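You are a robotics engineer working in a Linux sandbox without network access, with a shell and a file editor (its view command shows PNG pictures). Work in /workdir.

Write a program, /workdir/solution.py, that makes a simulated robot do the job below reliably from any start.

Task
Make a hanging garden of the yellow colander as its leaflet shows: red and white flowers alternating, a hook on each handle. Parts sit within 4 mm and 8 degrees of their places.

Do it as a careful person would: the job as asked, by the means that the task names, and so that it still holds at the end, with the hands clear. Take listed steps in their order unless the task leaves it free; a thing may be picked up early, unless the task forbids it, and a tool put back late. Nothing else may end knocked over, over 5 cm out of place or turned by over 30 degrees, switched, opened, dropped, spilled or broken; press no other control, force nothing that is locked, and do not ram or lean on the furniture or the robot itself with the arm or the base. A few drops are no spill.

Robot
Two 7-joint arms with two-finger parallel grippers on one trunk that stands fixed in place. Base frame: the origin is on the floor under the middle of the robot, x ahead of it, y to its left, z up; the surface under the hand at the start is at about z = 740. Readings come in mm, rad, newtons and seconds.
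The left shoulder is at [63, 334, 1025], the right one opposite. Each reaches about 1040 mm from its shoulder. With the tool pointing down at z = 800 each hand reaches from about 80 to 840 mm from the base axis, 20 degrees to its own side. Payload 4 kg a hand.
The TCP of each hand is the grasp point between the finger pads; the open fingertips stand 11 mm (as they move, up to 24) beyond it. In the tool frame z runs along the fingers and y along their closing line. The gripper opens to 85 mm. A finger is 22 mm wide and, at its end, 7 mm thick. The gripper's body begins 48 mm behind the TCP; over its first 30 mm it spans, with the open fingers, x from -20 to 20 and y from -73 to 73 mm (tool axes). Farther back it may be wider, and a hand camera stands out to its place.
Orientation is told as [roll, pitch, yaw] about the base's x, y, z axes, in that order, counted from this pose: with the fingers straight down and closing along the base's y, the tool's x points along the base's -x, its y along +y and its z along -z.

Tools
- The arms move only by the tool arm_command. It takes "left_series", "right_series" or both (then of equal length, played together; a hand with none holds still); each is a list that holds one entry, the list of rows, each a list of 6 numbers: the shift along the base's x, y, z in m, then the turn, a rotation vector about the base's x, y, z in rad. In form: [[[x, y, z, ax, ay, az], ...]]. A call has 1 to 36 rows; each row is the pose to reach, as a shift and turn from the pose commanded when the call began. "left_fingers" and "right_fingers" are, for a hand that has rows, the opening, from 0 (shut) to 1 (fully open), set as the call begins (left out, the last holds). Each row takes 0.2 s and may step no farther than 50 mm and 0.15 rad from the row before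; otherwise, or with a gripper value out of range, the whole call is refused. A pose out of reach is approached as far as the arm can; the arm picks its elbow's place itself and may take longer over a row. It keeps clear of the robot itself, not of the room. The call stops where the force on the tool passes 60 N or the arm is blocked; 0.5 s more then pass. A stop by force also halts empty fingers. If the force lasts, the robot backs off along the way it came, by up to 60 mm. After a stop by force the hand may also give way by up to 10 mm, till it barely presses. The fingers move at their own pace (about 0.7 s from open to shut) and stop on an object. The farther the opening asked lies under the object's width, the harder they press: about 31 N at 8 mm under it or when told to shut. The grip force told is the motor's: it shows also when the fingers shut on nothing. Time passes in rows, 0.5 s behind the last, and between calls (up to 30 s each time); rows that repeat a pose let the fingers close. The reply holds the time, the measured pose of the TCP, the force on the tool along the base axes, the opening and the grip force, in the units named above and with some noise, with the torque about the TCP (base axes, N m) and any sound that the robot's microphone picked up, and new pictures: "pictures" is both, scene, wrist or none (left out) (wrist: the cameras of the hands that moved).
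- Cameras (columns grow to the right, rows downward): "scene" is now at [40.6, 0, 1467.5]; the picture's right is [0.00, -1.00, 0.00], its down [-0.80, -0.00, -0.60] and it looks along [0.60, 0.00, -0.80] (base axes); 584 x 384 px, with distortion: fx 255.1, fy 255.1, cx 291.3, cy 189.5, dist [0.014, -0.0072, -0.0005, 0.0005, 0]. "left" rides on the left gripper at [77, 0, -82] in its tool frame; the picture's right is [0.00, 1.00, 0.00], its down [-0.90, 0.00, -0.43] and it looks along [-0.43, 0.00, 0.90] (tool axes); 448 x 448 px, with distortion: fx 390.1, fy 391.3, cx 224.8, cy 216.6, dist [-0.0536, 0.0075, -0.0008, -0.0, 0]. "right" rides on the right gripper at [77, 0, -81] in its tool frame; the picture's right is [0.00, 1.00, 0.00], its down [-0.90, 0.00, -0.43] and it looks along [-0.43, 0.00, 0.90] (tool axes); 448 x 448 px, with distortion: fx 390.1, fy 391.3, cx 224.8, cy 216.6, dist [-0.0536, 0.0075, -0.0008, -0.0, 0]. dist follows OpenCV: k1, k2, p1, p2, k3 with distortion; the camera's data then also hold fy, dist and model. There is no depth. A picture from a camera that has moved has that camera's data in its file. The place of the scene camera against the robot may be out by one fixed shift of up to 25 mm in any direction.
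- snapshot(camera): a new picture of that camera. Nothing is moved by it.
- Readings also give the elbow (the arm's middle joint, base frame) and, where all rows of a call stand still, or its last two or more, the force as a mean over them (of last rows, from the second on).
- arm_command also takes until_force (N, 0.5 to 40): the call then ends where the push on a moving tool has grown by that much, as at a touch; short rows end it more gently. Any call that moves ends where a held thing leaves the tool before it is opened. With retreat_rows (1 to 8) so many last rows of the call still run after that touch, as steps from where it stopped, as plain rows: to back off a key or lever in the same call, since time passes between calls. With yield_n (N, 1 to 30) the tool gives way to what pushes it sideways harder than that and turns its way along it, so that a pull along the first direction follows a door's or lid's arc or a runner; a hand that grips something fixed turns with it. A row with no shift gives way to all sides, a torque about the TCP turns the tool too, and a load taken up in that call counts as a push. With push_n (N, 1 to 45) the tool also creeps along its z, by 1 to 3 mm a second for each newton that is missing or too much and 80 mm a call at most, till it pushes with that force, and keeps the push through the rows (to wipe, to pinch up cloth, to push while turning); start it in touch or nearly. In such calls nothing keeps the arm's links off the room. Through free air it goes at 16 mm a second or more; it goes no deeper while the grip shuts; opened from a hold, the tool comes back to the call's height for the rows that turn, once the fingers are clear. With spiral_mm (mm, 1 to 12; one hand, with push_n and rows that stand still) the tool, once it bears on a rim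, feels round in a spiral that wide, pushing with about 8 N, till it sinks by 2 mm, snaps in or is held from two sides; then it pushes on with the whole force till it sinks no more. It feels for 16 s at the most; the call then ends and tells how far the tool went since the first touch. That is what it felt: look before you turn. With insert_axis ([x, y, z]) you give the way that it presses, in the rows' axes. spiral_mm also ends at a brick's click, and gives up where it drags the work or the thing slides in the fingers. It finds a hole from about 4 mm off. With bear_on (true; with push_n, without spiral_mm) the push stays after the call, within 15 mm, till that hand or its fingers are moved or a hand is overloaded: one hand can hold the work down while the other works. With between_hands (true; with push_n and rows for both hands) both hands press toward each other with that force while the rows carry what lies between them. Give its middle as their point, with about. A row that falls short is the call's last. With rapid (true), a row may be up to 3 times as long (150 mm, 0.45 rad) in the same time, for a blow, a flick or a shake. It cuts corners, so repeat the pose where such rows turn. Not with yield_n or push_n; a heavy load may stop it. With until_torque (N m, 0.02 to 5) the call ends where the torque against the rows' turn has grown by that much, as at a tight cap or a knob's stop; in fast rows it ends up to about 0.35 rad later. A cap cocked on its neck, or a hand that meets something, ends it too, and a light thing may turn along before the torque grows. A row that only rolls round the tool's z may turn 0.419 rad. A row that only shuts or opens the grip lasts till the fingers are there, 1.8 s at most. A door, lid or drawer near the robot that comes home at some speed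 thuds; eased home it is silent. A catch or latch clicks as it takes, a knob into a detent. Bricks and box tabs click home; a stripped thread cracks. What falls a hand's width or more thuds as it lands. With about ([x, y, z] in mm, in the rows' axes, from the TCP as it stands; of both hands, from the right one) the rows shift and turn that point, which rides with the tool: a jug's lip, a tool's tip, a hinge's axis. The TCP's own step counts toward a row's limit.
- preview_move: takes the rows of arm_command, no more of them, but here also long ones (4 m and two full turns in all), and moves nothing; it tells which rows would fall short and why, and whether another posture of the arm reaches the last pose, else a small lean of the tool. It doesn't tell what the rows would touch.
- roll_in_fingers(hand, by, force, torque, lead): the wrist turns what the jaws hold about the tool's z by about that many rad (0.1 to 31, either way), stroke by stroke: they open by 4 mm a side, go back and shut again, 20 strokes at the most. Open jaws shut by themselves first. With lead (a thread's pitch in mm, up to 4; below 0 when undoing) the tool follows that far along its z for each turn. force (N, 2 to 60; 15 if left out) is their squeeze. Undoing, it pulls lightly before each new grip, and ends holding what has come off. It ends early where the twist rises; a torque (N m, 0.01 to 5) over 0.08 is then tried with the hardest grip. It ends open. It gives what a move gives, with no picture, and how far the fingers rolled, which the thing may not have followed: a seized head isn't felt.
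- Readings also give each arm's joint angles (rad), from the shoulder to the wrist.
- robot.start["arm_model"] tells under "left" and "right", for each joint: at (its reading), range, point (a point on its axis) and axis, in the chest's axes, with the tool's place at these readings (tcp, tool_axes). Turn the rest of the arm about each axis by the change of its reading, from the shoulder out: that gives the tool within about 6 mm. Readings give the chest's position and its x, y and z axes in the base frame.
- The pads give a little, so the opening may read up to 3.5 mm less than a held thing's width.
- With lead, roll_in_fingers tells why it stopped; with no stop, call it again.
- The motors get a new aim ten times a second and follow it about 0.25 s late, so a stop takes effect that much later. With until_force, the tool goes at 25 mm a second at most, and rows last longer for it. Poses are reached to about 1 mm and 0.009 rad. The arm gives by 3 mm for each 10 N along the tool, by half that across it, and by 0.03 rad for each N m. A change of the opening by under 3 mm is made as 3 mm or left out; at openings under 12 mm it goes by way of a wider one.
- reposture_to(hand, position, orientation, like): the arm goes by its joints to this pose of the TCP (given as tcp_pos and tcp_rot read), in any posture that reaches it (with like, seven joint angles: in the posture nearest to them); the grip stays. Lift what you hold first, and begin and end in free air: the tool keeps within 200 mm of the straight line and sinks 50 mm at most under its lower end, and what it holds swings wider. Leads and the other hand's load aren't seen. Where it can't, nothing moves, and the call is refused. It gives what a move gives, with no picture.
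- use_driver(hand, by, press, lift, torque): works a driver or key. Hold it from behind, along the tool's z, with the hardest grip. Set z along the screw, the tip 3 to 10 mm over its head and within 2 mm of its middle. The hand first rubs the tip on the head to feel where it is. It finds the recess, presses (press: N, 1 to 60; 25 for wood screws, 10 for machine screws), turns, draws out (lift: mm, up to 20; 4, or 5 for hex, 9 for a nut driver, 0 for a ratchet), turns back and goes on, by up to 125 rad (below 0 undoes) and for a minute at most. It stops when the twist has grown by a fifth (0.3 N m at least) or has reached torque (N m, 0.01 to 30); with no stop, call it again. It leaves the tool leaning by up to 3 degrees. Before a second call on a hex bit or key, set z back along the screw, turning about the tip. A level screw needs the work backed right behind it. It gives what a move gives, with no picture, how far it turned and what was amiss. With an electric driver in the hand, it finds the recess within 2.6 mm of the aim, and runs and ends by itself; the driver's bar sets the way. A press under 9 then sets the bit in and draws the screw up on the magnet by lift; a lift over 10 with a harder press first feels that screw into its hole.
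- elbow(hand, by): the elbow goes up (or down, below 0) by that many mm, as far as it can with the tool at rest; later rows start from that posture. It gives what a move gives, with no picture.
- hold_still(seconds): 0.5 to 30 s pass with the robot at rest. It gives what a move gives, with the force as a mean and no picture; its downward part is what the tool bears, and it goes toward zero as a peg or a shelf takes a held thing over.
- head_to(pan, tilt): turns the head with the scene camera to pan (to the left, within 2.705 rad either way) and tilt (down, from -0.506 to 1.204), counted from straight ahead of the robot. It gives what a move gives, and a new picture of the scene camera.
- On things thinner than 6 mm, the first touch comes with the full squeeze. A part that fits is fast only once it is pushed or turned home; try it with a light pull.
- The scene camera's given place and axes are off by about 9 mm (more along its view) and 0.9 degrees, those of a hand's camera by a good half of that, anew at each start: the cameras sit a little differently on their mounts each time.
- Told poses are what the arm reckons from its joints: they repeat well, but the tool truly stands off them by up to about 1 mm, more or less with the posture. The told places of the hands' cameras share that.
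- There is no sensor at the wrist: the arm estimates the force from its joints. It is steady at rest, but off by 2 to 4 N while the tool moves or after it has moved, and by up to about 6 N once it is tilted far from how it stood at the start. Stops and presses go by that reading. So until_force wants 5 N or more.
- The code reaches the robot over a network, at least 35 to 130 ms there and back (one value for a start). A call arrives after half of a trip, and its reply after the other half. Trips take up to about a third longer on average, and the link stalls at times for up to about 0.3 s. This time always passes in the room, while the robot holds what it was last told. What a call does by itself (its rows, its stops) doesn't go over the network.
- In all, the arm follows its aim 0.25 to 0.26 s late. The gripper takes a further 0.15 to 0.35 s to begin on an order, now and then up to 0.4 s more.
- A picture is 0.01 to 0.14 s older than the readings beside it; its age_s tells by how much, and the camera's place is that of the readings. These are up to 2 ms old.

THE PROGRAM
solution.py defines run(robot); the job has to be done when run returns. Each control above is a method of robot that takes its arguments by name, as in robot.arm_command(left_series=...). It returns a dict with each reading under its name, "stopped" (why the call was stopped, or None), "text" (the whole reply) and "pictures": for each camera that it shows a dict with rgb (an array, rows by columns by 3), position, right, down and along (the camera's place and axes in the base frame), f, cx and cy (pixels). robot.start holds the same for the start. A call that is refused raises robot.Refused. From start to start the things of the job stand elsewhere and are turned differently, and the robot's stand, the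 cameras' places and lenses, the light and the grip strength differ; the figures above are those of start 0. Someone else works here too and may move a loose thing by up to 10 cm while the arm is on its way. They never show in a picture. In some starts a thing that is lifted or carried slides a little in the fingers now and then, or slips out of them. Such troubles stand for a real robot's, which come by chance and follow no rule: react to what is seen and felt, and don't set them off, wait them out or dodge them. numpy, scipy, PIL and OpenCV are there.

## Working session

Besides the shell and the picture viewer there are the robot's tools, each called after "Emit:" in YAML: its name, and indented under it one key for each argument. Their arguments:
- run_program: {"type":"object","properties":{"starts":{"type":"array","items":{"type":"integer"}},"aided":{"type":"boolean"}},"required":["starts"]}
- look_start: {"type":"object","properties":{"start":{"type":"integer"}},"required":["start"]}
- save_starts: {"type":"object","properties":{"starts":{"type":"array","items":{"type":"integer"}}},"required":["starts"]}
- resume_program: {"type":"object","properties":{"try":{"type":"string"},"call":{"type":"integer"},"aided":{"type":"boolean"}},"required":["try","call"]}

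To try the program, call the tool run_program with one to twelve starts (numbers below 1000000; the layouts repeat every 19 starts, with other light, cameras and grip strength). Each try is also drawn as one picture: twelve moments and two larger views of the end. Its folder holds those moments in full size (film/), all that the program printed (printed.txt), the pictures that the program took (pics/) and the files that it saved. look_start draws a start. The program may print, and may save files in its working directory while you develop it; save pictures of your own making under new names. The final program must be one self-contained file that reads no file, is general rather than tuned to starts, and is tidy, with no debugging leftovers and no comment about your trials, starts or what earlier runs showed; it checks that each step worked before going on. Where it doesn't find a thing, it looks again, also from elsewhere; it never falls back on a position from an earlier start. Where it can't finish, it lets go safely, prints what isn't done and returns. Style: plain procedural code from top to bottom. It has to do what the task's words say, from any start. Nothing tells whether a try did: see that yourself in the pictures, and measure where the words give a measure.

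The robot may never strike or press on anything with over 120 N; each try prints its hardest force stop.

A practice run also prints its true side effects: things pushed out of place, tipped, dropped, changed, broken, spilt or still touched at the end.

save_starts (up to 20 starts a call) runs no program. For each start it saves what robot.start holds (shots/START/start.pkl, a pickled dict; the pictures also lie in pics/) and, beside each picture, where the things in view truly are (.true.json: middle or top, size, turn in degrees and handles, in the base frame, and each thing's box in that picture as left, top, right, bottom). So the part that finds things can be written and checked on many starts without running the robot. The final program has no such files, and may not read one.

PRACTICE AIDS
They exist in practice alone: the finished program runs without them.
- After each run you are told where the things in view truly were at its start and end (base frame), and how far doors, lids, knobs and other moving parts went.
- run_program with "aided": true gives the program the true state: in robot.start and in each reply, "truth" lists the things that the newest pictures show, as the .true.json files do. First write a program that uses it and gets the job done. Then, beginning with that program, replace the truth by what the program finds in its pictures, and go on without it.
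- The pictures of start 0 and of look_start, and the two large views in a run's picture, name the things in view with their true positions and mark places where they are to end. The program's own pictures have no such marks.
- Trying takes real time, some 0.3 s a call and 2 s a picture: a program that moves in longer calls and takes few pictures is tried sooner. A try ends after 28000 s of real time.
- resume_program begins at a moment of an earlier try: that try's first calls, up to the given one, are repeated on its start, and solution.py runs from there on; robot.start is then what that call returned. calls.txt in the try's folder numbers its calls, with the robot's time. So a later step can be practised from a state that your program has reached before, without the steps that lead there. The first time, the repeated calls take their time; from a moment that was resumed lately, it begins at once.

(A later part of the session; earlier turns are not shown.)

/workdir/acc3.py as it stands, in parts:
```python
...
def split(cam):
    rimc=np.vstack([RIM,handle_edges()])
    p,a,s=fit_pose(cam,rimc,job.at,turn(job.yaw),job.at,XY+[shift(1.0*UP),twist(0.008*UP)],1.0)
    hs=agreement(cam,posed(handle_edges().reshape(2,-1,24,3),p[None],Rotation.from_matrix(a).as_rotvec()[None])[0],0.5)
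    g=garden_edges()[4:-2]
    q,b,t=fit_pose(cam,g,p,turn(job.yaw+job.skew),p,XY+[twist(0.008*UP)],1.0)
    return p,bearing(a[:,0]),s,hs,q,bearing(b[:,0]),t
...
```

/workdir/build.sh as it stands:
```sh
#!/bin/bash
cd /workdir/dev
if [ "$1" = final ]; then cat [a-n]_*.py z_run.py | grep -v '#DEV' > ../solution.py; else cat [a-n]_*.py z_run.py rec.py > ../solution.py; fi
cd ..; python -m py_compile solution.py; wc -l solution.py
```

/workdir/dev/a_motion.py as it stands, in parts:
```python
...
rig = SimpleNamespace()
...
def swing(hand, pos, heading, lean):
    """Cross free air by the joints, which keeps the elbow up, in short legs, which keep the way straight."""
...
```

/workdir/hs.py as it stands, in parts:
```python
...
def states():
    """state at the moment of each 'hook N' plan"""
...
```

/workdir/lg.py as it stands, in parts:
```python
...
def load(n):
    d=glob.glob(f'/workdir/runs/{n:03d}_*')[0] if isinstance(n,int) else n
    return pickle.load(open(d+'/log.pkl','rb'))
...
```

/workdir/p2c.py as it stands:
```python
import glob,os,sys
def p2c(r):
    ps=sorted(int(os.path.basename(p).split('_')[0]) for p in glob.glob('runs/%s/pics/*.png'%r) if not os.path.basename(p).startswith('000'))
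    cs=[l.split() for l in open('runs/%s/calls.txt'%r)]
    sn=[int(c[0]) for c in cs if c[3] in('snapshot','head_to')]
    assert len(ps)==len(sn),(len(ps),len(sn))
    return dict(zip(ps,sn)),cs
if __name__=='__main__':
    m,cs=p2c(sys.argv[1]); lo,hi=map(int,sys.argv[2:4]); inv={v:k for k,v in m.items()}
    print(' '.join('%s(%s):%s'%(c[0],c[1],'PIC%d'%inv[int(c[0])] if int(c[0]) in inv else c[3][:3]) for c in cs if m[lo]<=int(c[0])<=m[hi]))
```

View /workdir/runs/091_start206/film.png

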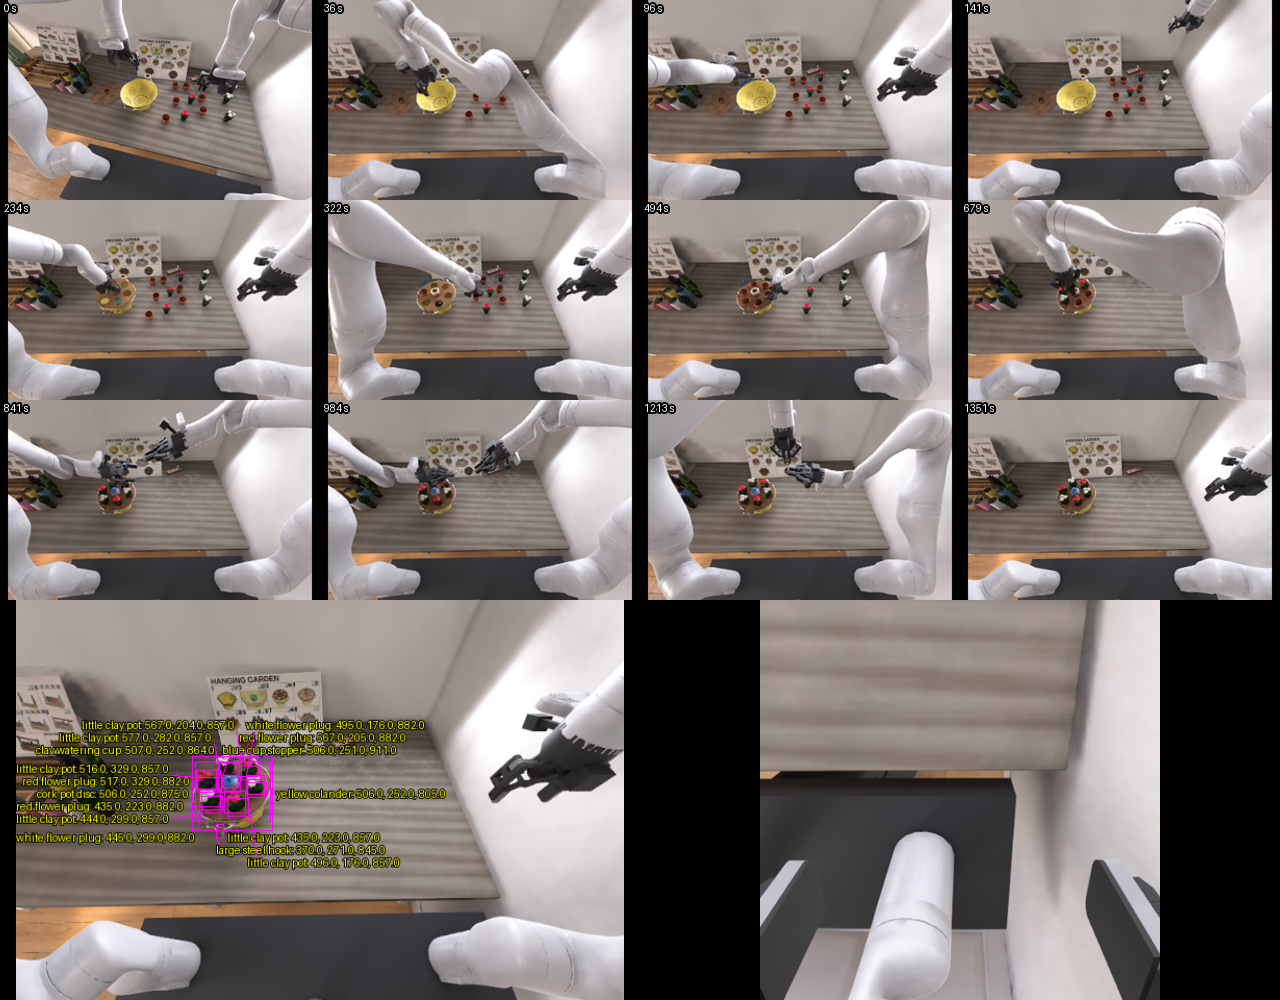

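View /tmp/a.png

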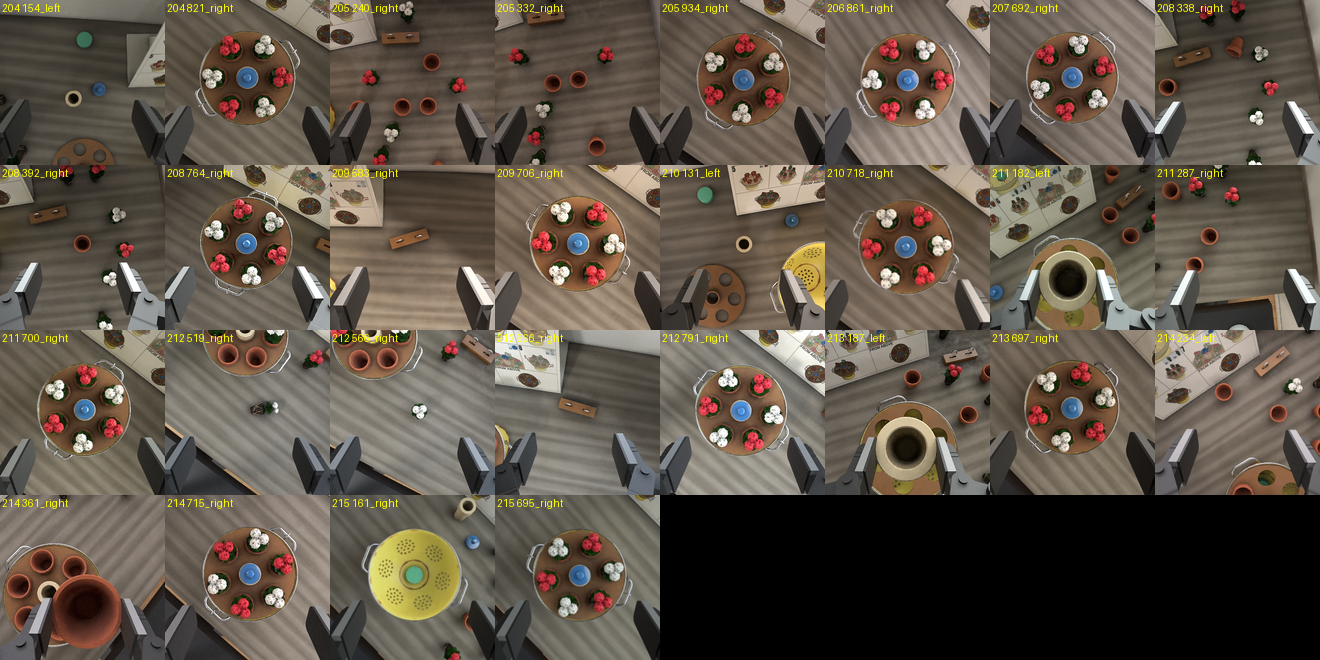

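```bash
cd /workdir && ./build.sh && cat dev/g_hooks.py | grep -v '#DEV'
```

```text
2080 solution.py


# ---------------------------------------------------------------- hooks: where they are, and how to hold them

def half_hook(radius):
    """A curve round one loop and down to the middle of the hook."""
    arc = np.array([(radius * np.cos(angle), 0, radius * np.sin(angle)) for angle in np.linspace(-0.1, np.pi + 0.73, 21)])
    return np.vstack([arc, arc[-1] + np.outer(np.arange(1, 6) / 5, (7.45, 0, -8.33))])


def hook_grip(heading, lean, width, aside, depth):
    """A hook's pose in the tool's frame, given the hand's attitude in the hook's frame."""
    return SimpleNamespace(foot=np.array([aside, 0, fingertip(width) - depth]), axes=tool_axes(heading, lean).T,
                           width=width, lean=lean)


# A hook's frame lies at the centre of the loop that is held, with x toward that loop's tip and z away from the
# other loop. It is hung with the back of the loop pinched, which leaves the eye free. Where it stands too far
# off for that, or lies flat, the fingers span the loop instead, and the other hand takes it over.
HOOK = np.array([half_hook(10), -half_hook(10) - 30 * UP])
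HOOK_TOP = np.array([half_hook(radius) for radius in (10, 8, 12)])
HOOK_EDGES = np.array([end * (half_hook(radius) + 15 * UP) for radius in (8, 12) for end in (1, -1)])
OTHER_END = np.diag([-1.0, 1.0, -1.0])
PINCHES = [hook_grip(np.arccos(side), side * lean, 4, side * 15.5, 4)
           for side in (1, -1) for lean in np.arange(-1.4, 0.61, 0.1)]
SPANS = [hook_grip(side * np.pi / 2, lean, 24, 0, depth) for side in (1, -1)
         for lean, depth in ((1.3, 7), (np.pi / 2, 2.3), (-np.pi / 2, 2.3))]
LEANS = np.arange(-2.1, 2.11, 0.1)
PARTS["hook"] = SimpleNamespace(part="hook", radius=40, jaws=(24, 42, 15), fallen=SimpleNamespace(body=HOOK.reshape(-1, 3)))


def holding(grip, loop, axes):
    """The pose of a hand that has a hook in a grip, when the hook has a given pose."""
    tool = axes @ grip.axes.T
    return (loop - tool @ grip.foot, *attitude_of(tool))


def on_handle(side, outside=0.0, above=0.0, tip=0.0):
    """The pose of a hook whose loop is centred on a handle's bar, or stands off from there. Its top may tip inward."""
    out = job.yaw + side * np.pi
    axes = Rotation.from_euler("ZY", [out + np.pi, tip]).as_matrix()
    return job.at + 136.6 * level(out) + 126 * UP + axes @ (-outside, 0, above), axes


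def eye_is_free(grip):
    """Whether a grip pinches the back of the loop, and so leaves the way in open for a handle's bar."""
    return grip.width < 10 and (fingertip(grip.width) * UP - grip.foot) @ grip.axes[:, 0] < 1


def plan_hanging(hand, grips, side):
    """For each grip, its merit for hanging a hook on a handle, and how far the hook is tipped to ease the reach."""
    points, bar, plans = obstacles(), on_handle(side)[0], np.full((len(grips), 2), -np.inf)
    points = points[(points[:, 2] > bar[2] + 14) | (np.linalg.norm((points - bar)[:, :2], axis=1) > 70)]
    for (k, grip), tip in product(enumerate(grips), (0.0, 0.06, -0.06, 0.12, -0.12, 0.18, 0.24, 0.3, 0.36, 0.42)):
        if (eye_is_free(grip) and plans[k, 0] < 20 - 20 * abs(tip)
                and reaches(hand, *holding(grip, *on_handle(side, 22, 45, tip)))):
            merit = merit_of(hand, holding(grip, *on_handle(side, tip=tip)), points, 35) - 20 * abs(tip)
            plans[k] = max(tuple(plans[k]), (merit, tip))
    return plans.T


def plan_hook(hooks, side):
    """The hook, hand and grip that suit both the hook's place and the handle, or at least its place."""
    plans, points = [], obstacles(job.block)
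    for hand in SHOULDER:
        for grip, hanging in zip(PINCHES + SPANS, plan_hanging(hand, PINCHES + SPANS, side)[0]):
            for hook in hooks:
                pos, _, lean = pose = holding(grip, hook.at, hook.axes)
                lowest = pos[2] - fingertip(grip.width) * np.cos(lean) - 11 * abs(np.sin(lean))
                if abs((hook.axes @ grip.axes[1])[2]) < 0.1 and lowest > hook.floor:
                    merit = merit_of(hand, pose, points, 35, grip.width + 18)
                    plans += [(merit + max(hanging, -5) - 5 * abs(lean), hook, hand, grip)] * int(merit > 0)
    if not plans:
        raise RuntimeError("no hook was found within reach")
    return max(plans, key=lambda plan: plan[0])[1:]


def top_agreement(cam, curves, slack):
    """How well a picture shows a hook's top, both as a marked wire and by its two edges."""
    return (wire_agreement(cam, curves[:, :1], slack) + agreement(cam, curves[:, 1:], 0.7 * slack)) / 2


def hooks_in_block(cam, block):
    """The hooks that a picture from the side shows in the block's slots, upright or tipped over."""
    hooks, tips = [], np.arange(-1.2, 1.21, 0.1)
    outline = standing(PARTS["block"].outline, np.array([(*block.at[:2], block.yaw)]), rig.table)[0]
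    for pivot in block.at + 15 * UP + np.outer([32.5, -32.5], level(block.yaw)):
        turns = Rotation.from_euler("ZY", lattice([block.yaw, block.yaw + np.pi], tips))
        curves = posed(HOOK_TOP + 30 * UP, np.tile(pivot, (len(turns), 1)), turns.as_rotvec())
        best, fits = top_agreement(cam, curves, 2.0).reshape(2, -1).argmax(1), []
        for axes in turns.as_matrix().reshape(2, -1, 3, 3)[[0, 1, 0, 1], [*best, len(tips) // 2, len(tips) // 2]]:
            along = level(bearing(axes[:, 0]))
            fits.append(fit_pose(cam, HOOK_TOP, pivot + 30 * axes[:, 2], axes, pivot,
                                 [shift(0.3 * along), twist(0.02 * along), twist(0.03 * axes[:, 1])], 0.8, top_agreement))
        place, axes, score = max(fits, key=lambda fit: fit[2] + 0.1 * fit[1][2, 2])
        heading, tip, _ = Rotation.from_matrix(axes).as_euler("ZYX")
        if score > 0.21 + 0.1 * abs(tip):
            axes = Rotation.from_euler("ZY", [block.yaw + np.pi * (np.cos(heading - block.yaw) < 0), tip]).as_matrix()
            loop = place - axes[:, 1] * ((place - pivot) @ axes[:, 1])
            hooks.append(SimpleNamespace(at=loop, axes=axes, floor=rig.table + 27, marks=outline - loop))
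    return hooks


def read_block(leans):
    """Look at the block from the side, at the best of some leans, and return the hooks in it."""
    for least in (0.38, 0.3, 0.22, 0.15):
        look_for("block", job.block.at if job.block else job.at)
        if not loose("block"):
            break
        block = job.block = max(loose("block"), key=lambda thing: thing.score)
        target, points, choices = block.at + 35 * UP, obstacles(), []
        for hand, lean in product(SHOULDER, leans):
            heading = outward(hand, target) + wrap(block.yaw + np.pi / 2 - outward(hand, target), np.pi)
            pos = target - tool_axes(heading, lean) @ (CAMERA_AT + CAMERA_ALONG * 230)
            choices.append((merit_of(hand, (pos, heading, lean), points, 100, 85) + 20 * lean, hand, heading, lean))
        merit, hand, heading, lean = max(choices)
        if merit > 10:
            cam = mark_wires(view(hand, target, 230, heading - outward(hand, target), lean))
            place, axes, score = fit_pose(cam, PARTS["block"].outline, block.at, turn(block.yaw), block.at,
                                          [shift((2, 0, 0)), shift((0, 2, 0)), twist(0.02 * UP)], 1.8)
            if score > least:
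                block.at, block.yaw = place, bearing(axes[:, 0])
                return hooks_in_block(cam, block)
        forget(block)
    return []


def hook_lying(cam):
    """What looks most like a hook flat on the table, as its middle, its axes and a score."""
    pixels = np.argwhere(cam.edges.any(2) & ~silhouettes(cam, [job.leaflet, colander_surface()]))[:, ::-1]
    spots = unproject(cam, np.vstack([pixels, [[224, 224]]]), rig.table + 2)
    spots = np.unique(np.round(spots / 3), axis=0) * (3, 3, 0) + (rig.table + 2) * UP
    on_table = (np.abs(spots[:, 0] - 600) < 360) & (spots[:, 1] > rig.wall + 15) & (spots[:, 1] < job.at[1] + 420)
    spots = np.vstack([spots[on_table], job.at])
    turns = Rotation.from_euler("ZX", lattice(np.arange(0, np.pi, 0.17), [np.pi / 2, -np.pi / 2])).as_matrix()
    wire = HOOK[:, ::2] + 15 * UP
    starts = [spots[agreement(cam, spots[:, None, None] + wire @ axes.T, 1.5).argmax()] for axes in turns]
    return max((fit_pose(cam, HOOK_EDGES, start, axes, start, [shift((1, 0, 0)), shift((0, 1, 0)), twist(0.04 * UP)], 1.0)
                for start, axes in zip(starts, turns)), key=lambda fit: fit[2])


def find_hooks():
    """The hooks in the block, or else one that has fallen on the table, once for each of its loops."""
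    hooks = read_block((1.3, 1.15, 1.0, 0.8, 0.3)) or read_block((0.9, 0.75, 0.3))
    around = [("right", *(job.at + 200 * level(angle))[:2], 0, LOOK_DOWN) for angle in AROUND[::9]]
    for stop in sorted(around + SURVEY + CORNERS, key=lambda stop: apart(stop[1:], job.lost_at)):
        if hooks:
            break
        middle, axes, score = hook_lying(survey(*stop))
        if score > 0.25:
            middle, axes, score = hook_lying(view(stop[0], middle, 380))
        hooks = [SimpleNamespace(at=middle + 15 * end[:, 2], axes=end, floor=rig.table - 2,
                                 marks=(HOOK_EDGES - 15 * UP) @ end.T) for end in (axes, axes @ OTHER_END) if score > 0.4]
    return hooks


def grip_hook(hand, grip):
    """Shut the fingers on a hook. If they have it, it becomes the load."""
    width = set_fingers(hand, max(grip.width - 9, 0))
    if not 0.8 * grip.width - 1.2 < width < grip.width + 3:
        set_fingers(hand, grip.width + 18)
        return False
    job.load = SimpleNamespace(kind="hook", hand=hand, foot=grip.foot, axes=grip.axes, width=width,
                               misses=0, passes=job.load.passes + 1 if job.load else 0)
    return True


def take_hook(hook, hand, grip):
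    """Grip a hook where it stands or lies, and lift it."""
    goal, heading, lean = holding(grip, hook.at, hook.axes)
    above = within_reach(hand, goal + 50 * UP, heading, lean)
    if cross(hand, goal, heading, lean) or move_exactly(hand, above, heading, lean):
        return
    place, _, score = fit_pose(snapshot(hand), hook.marks, hook.at, np.eye(3), hook.at,
                               [shift((1, 0, 0)), shift((0, 1, 0)), twist(0.01 * UP)], 1.0)
    if score < 0.22:
        return
    goal = goal + place - hook.at
    set_fingers(hand, grip.width + 18)
    if not move(hand, goal + 25 * UP, heading, lean, until_force=8):
        move_exactly(hand, goal + 25 * UP, heading, lean)
        move(hand, goal, heading, lean, step=5, until_force=8)
        if tool_frame(hand)[0][2] < goal[2] + 3:
            grip_hook(hand, grip)
    move(hand, goal + 35 * UP, step=8)


# ---------------------------------------------------------------- hooks: from hand to hand, and onto a handle

def hook_held():
    if job.load and rig.reading[job.load.hand + "_opening"] < job.load.width - 2:
        job.load, job.lost_at = None, tool_frame(job.load.hand)[0]
    return job.load is not None


def meeting_places():
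    """Points above the table, beside the colander."""
    places = lattice([-220, 220, -150, 150], [480, 400], [340, 270])[:, [1, 0, 2]] + (0, job.at[1], rig.table)
    return places[(places[:, 1] > -340) & (places[:, 1] < 420)]


def plan_showing():
    """Poses in which one hand holds the hook flat to the other's camera, if it can be with no garden behind it."""
    load, points = job.load, obstacles()
    hand, side = load.hand, np.sign(SHOULDER[load.hand][1])
    views = [(loop, side * facing) for facing in (np.pi / 2, 1.2, 1.95, 0.8) for loop in meeting_places()]
    for loop, facing in sorted(views, key=lambda pair: apart(pair[0] + 300 * level(pair[1]), job.at) < 260):
        looking = loop - 15 * UP - tool_axes(facing, 1.45) @ (CAMERA_AT + CAMERA_ALONG * 170), facing, 1.45
        if all(merit_of(OTHER[hand], backed(looking, back), points, 0, 85) > 15 for back in (90, 0)):
            choices = []
            for heading, lean in product(facing + AROUND[::9], LEANS):
                axes = tool_axes(heading, lean) @ load.axes
                if abs(axes[:, 1] @ level(facing)) > 0.98 and abs(axes[2, 2]) > 0.7:
                    ease = axes[2, 2] - 0.2 * abs(lean - 0.2) - 0.2 * abs(wrap(heading + 0.8 * side))
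                    choices.append((ease, holding(load, loop, axes)))
            for _, showing in sorted(choices, key=lambda choice: -choice[0]):
                if merit_of(hand, showing, points, 75) > 15:
                    return showing, looking
    raise RuntimeError("the hook cannot be shown to the other hand")


def measure_hook():
    """Show the hook to the other hand's camera, and measure how it sits in the fingers."""
    load, ((pos, *attitude), looking) = job.load, plan_showing()
    hand, other = load.hand, OTHER[load.hand]
    if cross(hand, pos + 75 * UP, *attitude, 15, 70) or move(hand, pos + 75 * UP, *attitude) or not hook_held():
        return
    rig.out.add(other)
    set_fingers(other, 85)
    if not (swing(other, *backed(looking, 90)) or move(other, *looking, settle=3)):
        behind = snapshot(other)
        move(hand, pos, *attitude, step=20, settle=3)
        cam, (pos, tool) = mark_wires(snapshot(other), behind), tool_frame(hand)
        loop, axes = pos + tool @ load.foot, tool @ load.axes
        fits = [fit_pose(cam, HOOK, loop, axes @ turn(flip), loop - 15 * axes[:, 2],
                         [shift(2.5 * axes[:, 0]), shift(2.5 * axes[:, 2]), twist(0.08 * axes[:, 1])], 2.0, wire_agreement)
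                for flip in (0, np.pi)]
        place, turned, score = max(fits, key=lambda fit: fit[2])
        if score > 0.25:
            load.foot, load.axes = (place - pos) @ tool, tool.T @ turned
    back_off(other, 90)


def plan_meeting(side):
    """The grip in which the other hand takes over the hook by its free loop, and the poses of both hands."""
    load, taker, points = job.load, OTHER[job.load.hand], obstacles()
    giver = np.vstack([lattice(np.linspace(x0, x1, 5), np.linspace(-y, y, 7), np.linspace(z0, z1, 7))
                       for x0, x1, y, z0, z1 in hand_boxes(load.width)])
    giver = ((giver - load.foot) @ load.axes + 30 * UP) @ OTHER_END
    rooms = np.array([gap_to_hand(giver @ grip.axes.T + grip.foot, 22) for grip in PINCHES])
    merits = (np.maximum(plan_hanging(taker, PINCHES, side)[0], 0) + np.minimum(rooms, 14)
              - [5 * abs(grip.lean) for grip in PINCHES])
    turns = [tool_axes(*attitude) @ load.axes for attitude in product(AROUND, LEANS)]
    upright = [axes for axes in turns if abs(axes[2, 1]) < 0.055]
    for grip in [PINCHES[k] for k in np.argsort(-merits) if rooms[k] > 6]:
        def ease(axes):
            """High where each hand comes from its own side, not from below, and with its camera up."""
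            tools = {load.hand: axes @ load.axes.T, taker: axes @ OTHER_END @ grip.axes.T}
            return (tools["right"][1, 2] - tools["left"][1, 2] - 2 * max(tools["right"][2, 2], tools["left"][2, 2], -0.2)
                    + 0.1 * (tools["right"][2, 0] + tools["left"][2, 0]))

        easiest = [axes for axes in sorted(upright, key=ease)[:-25:-1] if ease(axes) > 0.1]
        for axes, loop in product(easiest, meeting_places()):
            poses = {load.hand: holding(load, loop, axes), taker: holding(grip, loop - 30 * axes[:, 2], axes @ OTHER_END)}
            if all(merit_of(hand, backed(pose, back), points, 0) > 19 for hand, pose in poses.items() for back in (70, 0)):
                return grip, poses
    raise RuntimeError("the hook cannot be passed to the other hand")


def hand_over(side):
    giver, taker, width = job.load.hand, OTHER[job.load.hand], job.load.width
    grip, poses = plan_meeting(side)
    park(taker)
    set_fingers(taker, 22)
    if swing(giver, *poses[giver]) or move_exactly(giver, *poses[giver]) or not hook_held():
        return
    rig.out.add(taker)
    if not (swing(taker, *backed(poses[taker], 70)) or move_exactly(taker, *backed(poses[taker], 25), step=15)):
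        move(taker, *poses[taker], step=6, until_force=8)
        if np.linalg.norm(tool_frame(taker)[0] - poses[taker][0]) < 3 and grip_hook(taker, grip):
            set_fingers(giver, width + 18)
    back_off(OTHER[job.load.hand], 70)


def find_handle(cam, side):
    """Correct the colander's pose, but not the disc's turn, by a handle in a picture. False if it shows none."""
    curves = np.vstack([handle_edges()[:6], RIM[::4] @ turn(-np.pi / 4).T]) @ turn(side * np.pi).T
    freedoms = [shift((1.5, 0, 0)), shift((0, 1.5, 0))]
    fits = {turned: fit_pose(cam, curves, job.at, turn(job.yaw + turned), job.at, freedoms, 1.2)
            for turned in 0.02 * np.arange(-7, 8)}
    turned = max(fits, key=lambda turned: fits[turned][2] + 0.05 * (turned == 0))
    place, _, score = fits[turned]
    if score > 0.35:
        job.at, job.yaw, job.skew = place, job.yaw + turned, job.skew - turned
    return score > 0.35


def look_at_handle(side):
    """Carry the hook to where the hand's camera sees a handle past the fingers. False if it is not seen there."""
    load = job.load
    high, *attitude = holding(load, *on_handle(side, 0, 125, load.tip))
    sight, along = on_handle(side)[0] - high - tool_axes(*attitude) @ CAMERA_AT, tool_axes(*attitude) @ CAMERA_ALONG
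    pos = within_reach(load.hand, high + (sight - along * sight[2] / min(along[2], -0.6)) * (1, 1, 0), *attitude)
    stopped = cross(load.hand, pos, *attitude, 15, 70) or move(load.hand, pos, *attitude, settle=3)
    return not stopped and find_handle(snapshot(load.hand), side)


def hang(side):
    """Carry the hook to a handle and thread its loop over the bar. False if it did not get there."""
    load, hand = job.load, job.load.hand

    def pose(outside, above):
        return holding(load, *on_handle(side, outside, above, load.tip))

    if not look_at_handle(side) and hook_held():
        refind_colander(OTHER[hand])
        look_at_handle(side)
    if not hook_held():
        return False
    for above in (125, 60, 45):
        if move(hand, within_reach(hand, *pose(22, above)), *pose(22, above)[1:], step=20):
            return False
    find_handle(snapshot(hand), side)
    way = [(22, 28), (13.2, 17.8), (3.9, 7.3), (np.clip(16.5 - abs(load.foot[0]), 0.5, 3), -1)]
    move_exactly(hand, *pose(*way[0]), step=8)
    for k, offset in enumerate(way[1:]):
        if (move(hand, *pose(*offset), step=4, until_force=6) and k < 2) or not hook_held():
            for offset in way[k::-1] + [(22, 45)]:
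                move(hand, *pose(*offset), step=6)
            return False
    job.load = None
    return True


def hook_on_handle(cam, side):
    """How far from the middle of a handle a picture shows a hook, or None if it shows none."""
    find_handle(mark_wires(cam), side)
    loop, axes = on_handle(side, 0, -4.25)
    freedoms = [shift(3 * axes[:, 1]), twist(0.05 * UP)]
    place, _, score = fit_pose(cam, HOOK[:1], loop, axes, loop, freedoms, 1.5, wire_agreement)
    return apart(place, loop) if score > 0.22 else None


def hook_hangs(side):
    """Whether a look from above, from one side or another, shows a hook on a handle."""
    bar = on_handle(side)[0]
    return any(hook_on_handle(view(nearer_hand(bar), bar, 260, spin), side) is not None for spin in (0.0, 1.0, -1.0))


def leave_hook(side, grip):
    """Let go of a hung hook and look at it, sliding it to the handle's middle if need be. False if it is not there."""
    for _ in range(3):
        set_fingers(grip.hand, 18)
        move(grip.hand, *holding(grip, *on_handle(side, 1, 45, grip.tip)), step=10)
        set_fingers(grip.hand, 85)
        off = hook_on_handle(snapshot(grip.hand), side)
        if off is None or off < 2.2:
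            break
        set_fingers(grip.hand, 2 * off + 18)
        move(grip.hand, *holding(grip, *on_handle(side, 1, -2, grip.tip)), step=8, until_force=6)
        set_fingers(grip.hand, 0)
    return off is not None or hook_hangs(side)


def hang_hook(side):
    """Bring a hook to one handle, passing it from hand to hand where one grip does not serve all the way.

    That turns it upside down, so it is passed back once if the first hand can hang it. A grip in which it
    fails twice to go on is changed in the same way.
    """
    job.lost_at = on_handle(side)[0]
    for _ in range(12):
        if not hook_held():
            for hand in SHOULDER:
                if rig.reading[hand + "_opening"] < 60:
                    set_fingers(hand, 85)
            plan = plan_hook(find_hooks(), side)
            take_hook(*plan)
            if not job.load:
                job.failures.append((plan[1], *holding(plan[2], plan[0].at, plan[0].axes)))
        if hook_held():
            measure_hook()
        if hook_held():
            grip = job.load
            (merit,), (grip.tip,) = plan_hanging(grip.hand, [grip], side)
            pass_back = grip.passes == 1 and plan_hanging(OTHER[grip.hand], PINCHES, side)[0].max() > 12
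            if merit < 3 or grip.misses > 1 or pass_back:
                hand_over(side)
            elif hang(side) and leave_hook(side, grip):
                job.hung.append(side)
                return
            grip.misses += 1
    raise RuntimeError("a hook could not be hung")
```

Emit:
run_program:
  starts: [206]

```text
start 206: the program ran to its end; ended at 1337 s after 792 calls; force stops 0; side effects: none; picture: runs/092_start206/film.png
truly, at the start (base frame, mm): yellow colander middle [506.0, 252.0, 805.0], turned -8.0 degrees; blue cup stopper middle [720.0, 427.0, 756.0], turned -107.0 degrees; cork pot disc middle [546.0, 545.0, 751.0], turned 89.0 degrees; clay watering cup middle [717.0, 258.0, 780.0], turned 64.0 degrees; round drain pad middle [714.0, 350.0, 750.0], turned 95.0 degrees; white flower plug middle [639.0, -340.0, 788.0], turned 14.0 degrees; red flower plug middle [582.0, -97.0, 788.0], turned 0.0 degrees; little clay pot middle [511.0, -178.0, 767.0], turned -139.0 degrees; white flower plug middle [744.0, -388.0, 788.0], turned -175.0 degrees; little clay pot middle [550.0, 6.0, 767.0], turned -78.0 degrees; red flower plug middle [736.0, -193.0, 788.0], turned 103.0 degrees; little clay pot middle [709.0, -51.0, 767.0], turned -110.0 degrees; large steel hook middle [831.0, -120.0, 770.0], turned -66.0 degrees; little clay pot middle [619.0, -171.0, 767.0], turned 168.0 degrees; red flower plug middle [439.0, -62.0, 788.0], turned -140.0 degrees; little clay pot middle [700.0, 33.0, 767.0], turned 80.0 degrees
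truly, at the end (base frame, mm): yellow colander middle [506.0, 252.0, 805.0], turned -8.0 degrees; blue cup stopper middle [507.0, 252.0, 911.0], turned -128.0 degrees; cork pot disc middle [506.0, 252.0, 875.0], turned 52.0 degrees; clay watering cup middle [507.0, 252.0, 864.0], turned 63.0 degrees; white flower plug middle [446.0, 300.0, 882.0], turned 24.0 degrees; red flower plug middle [568.0, 205.0, 882.0], turned 72.0 degrees; little clay pot middle [435.0, 223.0, 857.0], turned -128.0 degrees; white flower plug middle [496.0, 176.0, 882.0], turned -94.0 degrees; little clay pot middle [568.0, 204.0, 857.0], turned -107.0 degrees; red flower plug middle [518.0, 330.0, 882.0], turned 133.0 degrees; little clay pot middle [446.0, 300.0, 857.0], turned -108.0 degrees; large steel hook middle [370.0, 271.0, 845.0], turned 172.0 degrees; little clay pot middle [496.0, 176.0, 857.0], turned -164.0 degrees; red flower plug middle [436.0, 223.0, 882.0], turned -140.0 degrees; little clay pot middle [578.0, 281.0, 857.0], turned 108.0 degrees; little clay pot middle [518.0, 329.0, 857.0], turned 63.0 degrees
The hanging garden is finished.
```

```bash
cd /workdir && cp final_090.py solution.py && python - <<'E'
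import pickle,numpy as np
from scipy.spatial.transform import Rotation
L=pickle.load(open('runs/092_start206/log.pkl','rb'))
S,J=pickle.load(open('runs/092_start206/states.pkl','rb'))
print('wall',[round(S[k][1]['wall']) for k in sorted(S)][::12])
rows=[]
for i,(n,k,r) in enumerate(L):
    if 'right_elbow' not in r: continue
    ax=Rotation.from_euler("xyz", r["right_tcp_rot"]).as_matrix() @ np.diag([-1.0, 1.0, -1.0])
    p=np.array(r['right_tcp_pos']); w=p-309.5*ax[:,2]; e=np.array(r['right_elbow'])
    rows.append((i,n,r['time_s'],p,w,e,r['right_joint angles']))
last=None
for i,n,t,p,w,e,j in rows:
    if min(w[1],e[1],p[1])<-415 and (last is None or np.abs(np.r_[p,e]-last).max()>8):
        print(i,n[:5],t,'tcp',p.round(),'w',w.round(),'e',e.round(),np.round(j,1))
    last=np.r_[p,e]
E
grep -n "STOP\|REFUSED" runs/092_start206/log.txt; grep -n "wall" dev/[b-e]*.py | cut -c1-190
```

```text
wall [-520, -520, -551, -551, -551, -551, -551, -551, -551, -551, -551, -551]
120:364 STOP arm_command stopped in row 5 (right hand): the held thing left the tool; the commanded pose is now the measured one
132:398 STOP arm_command stopped in row 5 (right hand): the held thing left the tool; the commanded pose is now the measured one
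155:452 STOP arm_command stopped in row 5 (right hand): the held thing left the tool; the commanded pose is now the measured one
167:480 STOP arm_command stopped in row 5 (right hand): the held thing left the tool; the commanded pose is now the measured one
198:571 REFUSED right ([478.7 14.7 1073.9], -1.57, -1.80) (0.19, 0.39, -0.03, 1.72, -1.09, 1.10, -1.22) [0.1 0.9 0.0 2.0 -1.7 1.8 -0.3] it found no way there; nothing moved
203:585 REFUSED right ([478.7 -54.0 1057.4], -1.57, -0.10) (0.07, 0.39, 0.02, 1.78, -1.06, 1.20, -1.09) [0.5 0.4 0.0 1.3 -0.1 1.4 -2.1] it found no way there; nothing moved
231:716 REFUSED right ([478.7 15.0 1075.5], -1.57, -1.80) (0.21, 0.39, -0.01, 1.72, -1.09, 1.11, -1.22) [0.1 0.9 0.0 2.0 -1.7 1.8 -0.3] it found no way there; nothing moved
236:730 REFUSED right ([479.4 -52.6 1058.9], -1.57, -0.10) (0.07, 0.39, 0.02, 1.77, -1.06, 1.21, -1.09) [0.5 0.4 0.0 1.3 -0.1 1.4 -2.1] it found no way there; nothing moved
dev/e_plan.py:36:    wall = [ring(radius, z, count=70) for radius, z in ((72, 51), (89, 69), (102, 89), (111, 108), (117, 130))]
dev/e_plan.py:38:    return job.at + np.vstack(wall + [column(0, 121, 131, False), handles @ turn(job.yaw).T])
dev/e_plan.py:104:def find_wall(cams):
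dev/e_plan.py:105:    """Where the table ends at the lighter wall on the right."""
dev/e_plan.py:111:    return across[steps.argmax() + 3] if steps.max() > 0.3 else rig.wall
dev/e_plan.py:133:    x, y = np.clip(near[:2], (380, rig.wall + 150), (780, 500))
dev/e_plan.py:174:            if NEAR_EDGE + 20 < spot[0] < 960 and rig.wall + 15 < spot[1] < 800
dev/e_plan.py:219:    job.clutter, rig.wall = find_clutter(cams), find_wall(cams)
dev/e_plan.py:220:    log('stock', rig.wall, [(t.kind, t.at[:2].round()) for t in job.loose], len(job.clutter))  #DEV
dev/e_plan.py:279:        if (26 - 2 * spin > best[0] and spin < 2.7 and corners[:, 1].min() > rig.wall + 22
dev/e_plan.py:390:    spots = lattice(np.arange(360, 700, 30), np.arange(max(rig.wall + 150, -500), 480, 30), [rig.table])
```

```bash
cd /workdir && python - <<'E'
import glob,json,os,numpy as np
from p2c import p2c
for r in ('091_start206','092_start206'):
    m,cs=p2c(r); t={int(c[0]):float(c[1]) for c in cs}
    out=[]
    for p in sorted(m):
        f=[x for x in glob.glob('runs/%s/pics/%03d_*.json'%(r,p))][0]
        j=json.load(open(f))
        if t[m[p]]>690: out.append('%d@%d(%ds)%s%s'%(p,m[p],t[m[p]],f.split('_')[-1][0],np.round(j['position']).astype(int).tolist()))
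    print(r,' '.join(out).replace(', ',','))
    d=[(round(t[k]-t[k-1],1),k,cs[k-1][3][:4]) for k in t if k>1]
    print(sorted(d)[::-1][:14])
E
```

```text
091_start206 503@457(699s)r[790,-397,1000] 505@459(701s)r[790,-397,974] 510@464(708s)r[790,-396,920] 517@470(717s)r[505,220,1145] 521@474(721s)r[504,221,1074] 529@482(732s)r[504,221,1092] 538@491(746s)l[763,435,1001] 540@493(751s)l[763,436,913] 549@501(762s)l[551,243,1105] 551@503(764s)l[550,245,1055] 559@511(773s)l[550,243,1115] 568@520(792s)r[683,-220,925] 574@525(798s)r[762,-149,936] 599@549(840s)l[480,175,1155] 601@551(843s)l[480,175,1155] 644@590(939s)r[480,259,1156] 646@592(941s)r[480,259,1156] 690@635(1033s)l[480,176,1155] 692@637(1035s)l[480,176,1155] 701@645(1050s)r[470,226,1090] 705@649(1055s)r[414,266,1010] 716@660(1070s)r[435,261,1010] 724@668(1089s)r[684,-220,925] 729@672(1095s)r[788,-210,936] 769@710(1160s)l[480,175,1155] 771@712(1162s)l[480,175,1155] 816@754(1256s)r[481,259,1156] 818@756(1258s)r[481,259,1156] 828@765(1279s)l[753,218,1088] 832@769(1283s)l[759,219,1007] 843@780(1298s)l[738,224,1008] 854@791(1315s)l[738,220,1009] 861@798(1330s)r[507,253,1240] 867@804(1343s)l[372,270,1124] 870@806(1346s)l[645,234,1124]
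[(7.7, 115, 'arm_'), (7.2, 60, 'repo'), (6.3, 36, 'repo'), (6.2, 721, 'repo'), (6.2, 560, 'repo'), (6.1, 537, 'repo'), (6.1, 10, 'repo'), (5.9, 288, 'repo'), (5.8, 171, 'repo'), (5.5, 683, 'arm_'), (5.4, 64, 'repo'), (5.3, 666, 'repo'), (5.3, 18, 'repo'), (5.2, 22, 'repo')]
092_start206 493@447(695s)r[475,-33,1000] 495@449(697s)r[475,-33,975] 501@455(705s)r[474,-33,920] 505@459(711s)r[470,253,1146] 507@461(713s)r[471,252,1075] 514@467(721s)r[471,252,1093] 522@475(733s)r[791,-390,1000] 524@477(734s)r[790,-390,975] 529@482(741s)r[790,-390,920] 535@488(750s)r[505,221,1145] 537@490(751s)r[503,221,1074] 544@496(760s)r[504,220,1092] 553@505(776s)l[764,435,1000] 555@507(781s)l[763,434,915] 563@515(792s)l[551,244,1106] 565@517(794s)l[550,244,1056] 572@523(801s)l[550,244,1116] 581@532(820s)r[684,-222,925] 585@536(825s)r[761,-149,936] 608@558(865s)l[480,176,1154] 610@560(867s)l[480,176,1154] 654@600(962s)r[479,259,1156] 656@602(964s)r[479,259,1156] 698@642(1060s)l[480,175,1155] 700@644(1062s)l[480,175,1155] 708@652(1077s)r[469,227,1091] 712@656(1082s)r[414,264,1011] 724@668(1098s)r[436,261,1012] 732@675(1117s)r[684,-219,926] 737@680(1124s)r[787,-210,936] 761@703(1166s)l[480,176,1154] 763@705(1169s)l[480,176,1154] 806@745(1261s)r[480,259,1156] 808@747(1263s)r[480,259,1156] 817@756(1283s)l[730,222,1100] 821@760(1287s)l[746,219,1019] 832@770(1301s)l[725,221,1020] 839@777(1315s)r[506,253,1239] 845@783(1328s)l[373,270,1125] 847@785(1331s)l[645,234,1124]
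[(7.7, 125, 'arm_'), (7.2, 60, 'repo'), (7.0, 611, 'repo'), (6.5, 633, 'repo'), (6.4, 691, 'repo'), (6.3, 673, 'repo'), (6.3, 546, 'repo'), (6.3, 36, 'repo'), (6.2, 714, 'repo'), (6.2, 569, 'repo'), (6.2, 97, 'repo'), (6.1, 109, 'repo'), (5.9, 302, 'repo'), (5.7, 183, 'repo')]
```

```bash
cd /workdir && python p2c.py 091_start206 724 771; echo; python p2c.py 092_start206 732 763; echo; python p2c.py 091_start206 568 601; echo; python p2c.py 092_start206 581 610; ls runs/091_start206/film; python - <<'E'
import pickle,numpy as np
L=pickle.load(open('/workdir/runs/092_start206/log.pkl','rb'))
for i in range(669,706):
    n,k,r=L[i]
    if 'right_elbow' in r: print(i,n[:5],'R' if 'right_series' in k or k.get('hand')=='right' else 'L',r['time_s'],np.round(r['right_tcp_pos']),np.round(r['right_tcp_rot'],2),np.round(r['right_elbow']),np.round(r['right_joint angles'],1))
E
```

```text
668(1089.8):PIC724 669(1092.0):arm 670(1093.7):rep 671(1095.0):arm 672(1095.1):PIC729 673(1097.3):arm 674(1098.1):arm 675(1099.9):arm 676(1100.8):arm 677(1102.6):arm 678(1104.7):arm 679(1105.5):arm 680(1107.2):arm 681(1108.8):arm 682(1112.5):rep 683(1118.0):arm 684(1120.0):arm 685(1120.9):arm 686(1121.8):arm 687(1122.4):rep 688(1124.3):arm 689(1125.2):arm 690(1125.9):rep 691(1126.9):rep 692(1128.4):arm 693(1129.0):arm 694(1129.9):rep 695(1130.6):rep 696(1132.8):arm 697(1133.6):arm 698(1136.0):rep 699(1140.1):rep 700(1143.1):rep 701(1146.3):rep 702(1147.3):arm 703(1149.8):arm 704(1150.6):arm 705(1152.7):rep 706(1154.7):rep 707(1156.9):rep 708(1158.8):rep 709(1160.6):arm 710(1160.6):PIC769 711(1162.6):arm 712(1162.7):PIC771

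675(1117.3):PIC732 676(1119.5):arm 677(1121.3):rep 678(1123.5):arm 679(1124.4):arm 680(1124.5):PIC737 681(1127.7):arm 682(1128.5):arm 683(1130.2):arm 684(1131.1):arm 685(1132.1):arm 686(1133.8):arm 687(1136.0):arm 688(1136.8):arm 689(1138.5):arm 690(1140.1):arm 691(1146.5):rep 692(1148.8):rep 693(1150.5):rep 694(1153.7):rep 695(1154.7):arm 696(1156.2):arm 697(1157.0):arm 698(1159.0):rep 699(1161.0):rep 700(1163.2):rep 701(1165.1):rep 702(1166.9):arm 703(1166.9):PIC761 704(1168.9):arm 705(1169.0):PIC763

520(792.4):PIC568 521(794.4):arm 522(795.9):rep 523(797.2):arm 524(798.2):arm 525(798.2):PIC574 526(800.5):arm 527(801.2):arm 528(803.0):arm 529(804.0):arm 530(804.9):arm 531(805.9):arm 532(807.9):arm 533(810.0):arm 534(810.8):arm 535(812.5):arm 536(814.1):arm 537(820.2):rep 538(822.5):rep 539(824.2):rep 540(827.5):rep 541(828.4):arm 542(830.0):arm 543(830.7):arm 544(832.9):rep 545(835.1):rep 546(837.2):rep 547(839.1):rep 548(840.9):arm 549(840.9):PIC599 550(842.9):arm 551(843.0):PIC601

532(820.0):PIC581 533(821.9):arm 534(823.4):rep 535(825.0):arm 536(825.0):PIC585 537(827.2):arm 538(828.0):arm 539(829.7):arm 540(830.7):arm 541(832.6):arm 542(834.8):arm 543(835.5):arm 544(837.3):arm 545(838.9):arm 546(845.2):rep 547(847.5):rep 548(849.2):rep 549(852.4):rep 550(853.4):arm 551(855.0):arm 552(855.7):arm 553(857.5):rep 554(859.5):rep 555(861.7):rep 556(863.5):rep 557(865.3):arm 558(865.3):PIC608 559(867.3):arm 560(867.4):PIC610
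00_0s.png
01_36s.png
02_96s.png
03_141s.png
04_234s.png
05_322s.png
06_494s.png
07_679s.png
08_841s.png
09_984s.png
10_1213s.png
11_1351s.png
669 arm_c R 1099.8 [ 352.  261. 1009.] [ 0.   -0.03  3.  ] [ 228.  -16. 1249.] [ 1.1  1.  -0.   0.3 -0.   1.8 -1.2]
670 repos R 1102.5 [ 545.   33. 1008.] [ 0.    0.18 -3.  ] [ 256. -180. 1366.] [ 0.7  0.6 -0.   1.1  0.1  1.2 -0.6]
671 repos R 1105.8 [ 738. -195. 1009.] [ 0.    0.39 -2.72] [ 324. -297. 1350.] [ 0.1  0.7 -0.   1.1 -0.1  1.   0.3]
672 repos R 1109.2 [ 738. -196. 1009.] [-0.    0.85 -2.72] [ 268. -323. 1390.] [ 0.1  0.5 -0.   1.7 -1.   0.3  1.2]
673 repos R 1115.5 [ 737. -195. 1009.] [-0.    1.3  -2.73] [ 309. -332. 1364.] [ 0.   0.6 -0.   2.   0.5 -0.8 -0.2]
674 arm_c R 1117.2 [ 738. -195.  829.] [ 0.    1.3  -2.72] [ 430. -322. 1225.] [ 0.   1.1  0.   2.   0.4 -1.2 -0.1]
676 arm_c R 1119.5 [ 738. -195.  939.] [ 0.    1.3  -2.72] [ 361. -331. 1319.] [ 0.   0.8 -0.   2.   0.5 -1.  -0.1]
677 repos R 1121.3 [ 841. -186.  939.] [-0.    1.3  -2.73] [ 393. -324. 1283.] [ 0.   0.9 -0.   1.6  0.5 -0.8 -0.3]
678 arm_c R 1123.5 [ 840. -187.  840.] [ 0.    1.3  -2.73] [ 438. -320. 1209.] [ 0.   1.1 -0.   1.6  0.5 -0.9 -0.2]
679 arm_c R 1124.4 [ 840. -187.  839.] [ 0.    1.3  -2.73] [ 439. -320. 1208.] [ 0.   1.1 -0.   1.6  0.5 -0.9 -0.2]
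681 arm_c R 1127.7 [ 840. -186.  838.] [ 0.    1.3  -2.73] [ 439. -319. 1207.] [ 0.   1.1 -0.   1.6  0.5 -0.9 -0.2]
682 arm_c R 1128.5 [ 840. -186.  838.] [ 0.    1.3  -2.73] [ 439. -319. 1208.] [ 0.   1.1 -0.   1.6  0.5 -0.9 -0.2]
683 arm_c R 1130.2 [ 840. -188.  814.] [ 0.    1.3  -2.73] [ 448. -315. 1187.] [ 0.1  1.2  0.   1.6  0.5 -0.9 -0.2]
684 arm_c R 1131.1 [ 841. -187.  814.] [ 0.    1.3  -2.73] [ 448. -315. 1187.] [ 0.1  1.2  0.   1.6  0.4 -0.9 -0.2]
685 arm_c R 1132.1 [ 840. -188.  814.] [ 0.01  1.3  -2.71] [ 449. -315. 1186.] [ 0.1  1.2  0.   1.6  0.4 -1.  -0.2]
686 arm_c R 1133.8 [ 841. -188.  789.] [-0.02  1.3  -2.74] [ 457. -316. 1165.] [ 0.   1.2  0.   1.5  0.4 -1.  -0.2]
687 arm_c R 1136.0 [ 841. -188.  789.] [-0.02  1.3  -2.74] [ 457. -316. 1165.] [ 0.   1.2  0.   1.5  0.4 -1.  -0.2]
688 arm_c R 1136.8 [ 841. -188.  789.] [-0.02  1.3  -2.74] [ 457. -316. 1165.] [ 0.   1.2  0.   1.5  0.4 -1.  -0.2]
689 arm_c R 1138.5 [ 840. -187.  824.] [ 0.01  1.3  -2.71] [ 444. -317. 1196.] [ 0.   1.2  0.   1.6  0.5 -0.9 -0.2]
690 arm_c R 1140.1 [ 840. -188.  973.] [-0.    1.3  -2.73] [ 374. -328. 1305.] [ 0.   0.8 -0.   1.6  0.6 -0.7 -0.3]
691 repos R 1146.5 [ 840. -188.  973.] [ 0.    0.4  -2.73] [ 420. -286. 1238.] [ 0.1  1.  -0.   0.5 -0.1  1.3  0.3]
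692 repos R 1148.8 [ 659.  -86. 1068.] [ 0.    0.4  -2.15] [ 293. -274. 1371.] [ 0.3  0.6 -0.   1.  -0.3  1.2  0.8]
693 repos R 1150.5 [ 480.   16. 1162.] [ 0.    0.4  -1.57] [ 207. -256. 1412.] [ 0.5  0.4  0.   1.1 -0.4  1.5  1.1]
694 repos R 1153.7 [ 480.   16. 1162.] [ 0.    1.1  -1.57] [ 197. -317. 1423.] [ 0.1  0.3 -0.   1.6 -1.2  1.2  1.9]
695 arm_c R 1154.7 [ 480.   17. 1163.] [ 0.    1.1  -1.58] [ 194. -317. 1424.] [ 0.1  0.3 -0.   1.6 -1.2  1.2  1.9]
696 arm_c L 1156.2 [ 480.   17. 1163.] [ 0.    1.1  -1.58] [ 194. -317. 1424.] [ 0.1  0.3 -0.   1.6 -1.2  1.2  1.9]
697 arm_c L 1157.0 [ 480.   17. 1163.] [ 0.    1.1  -1.58] [ 194. -317. 1424.] [ 0.1  0.3 -0.   1.6 -1.2  1.2  1.9]
698 repos L 1159.0 [ 480.   17. 1163.] [ 0.    1.1  -1.58] [ 194. -317. 1424.] [ 0.1  0.3 -0.   1.6 -1.2  1.2  1.9]
699 repos L 1161.0 [ 480.   17. 1163.] [ 0.    1.1  -1.58] [ 194. -317. 1424.] [ 0.1  0.3 -0.   1.6 -1.2  1.2  1.9]
700 repos L 1163.2 [ 480.   17. 1163.] [ 0.    1.1  -1.58] [ 194. -317. 1424.] [ 0.1  0.3 -0.   1.6 -1.2  1.2  1.9]
701 repos L 1165.1 [ 480.   17. 1163.] [ 0.    1.1  -1.58] [ 194. -317. 1424.] [ 0.1  0.3 -0.   1.6 -1.2  1.2  1.9]
702 arm_c L 1166.9 [ 480.   17. 1162.] [ 0.    1.1  -1.58] [ 194. -317. 1424.] [ 0.1  0.3 -0.   1.6 -1.2  1.2  1.9]
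704 arm_c R 1168.9 [ 480.   17. 1087.] [ 0.    1.1  -1.56] [ 232. -315. 1409.] [ 0.1  0.4 -0.1  1.8 -1.2  1.2  2.1]
```

```bash
cd /workdir && cat > exp/w1.py <<'E'
class R:
    def __init__(s,r): s._r=r; s.Refused=r.Refused
    def __getattr__(s,n):
        f=getattr(s._r,n)
        def g(**k):
            try: r=f(**k)
            except s.Refused as e:
                print(n,'REFUSED',np.round(k.get('like',[]),2),k.get('orientation'),str(e)[:80]); raise
            show(n[:5],r, np.round(k.get('like',[]),1)); return r
        return g
def show(tag,r,x=''):
    print(tag,r['time_s'],np.round(r['right_tcp_pos']),np.round(r['right_tcp_rot'],3),'e',np.round(r['right_elbow']),np.round(r['right_joint angles'],2),x,(r['stopped'] or '')[:70])
def run(robot):
    rig.robot, rig.reading, rig.table, rig.wall = R(robot), robot.start, 740.0, -551.0
    show('start',robot.start)
    print(swing("right", np.array([480.,16,1162]), np.pi/2, 1.1))
E
(cat dev/a_motion.py exp/w1.py | grep -v '#DEV') > solution.py
```

```text
(no output)
```

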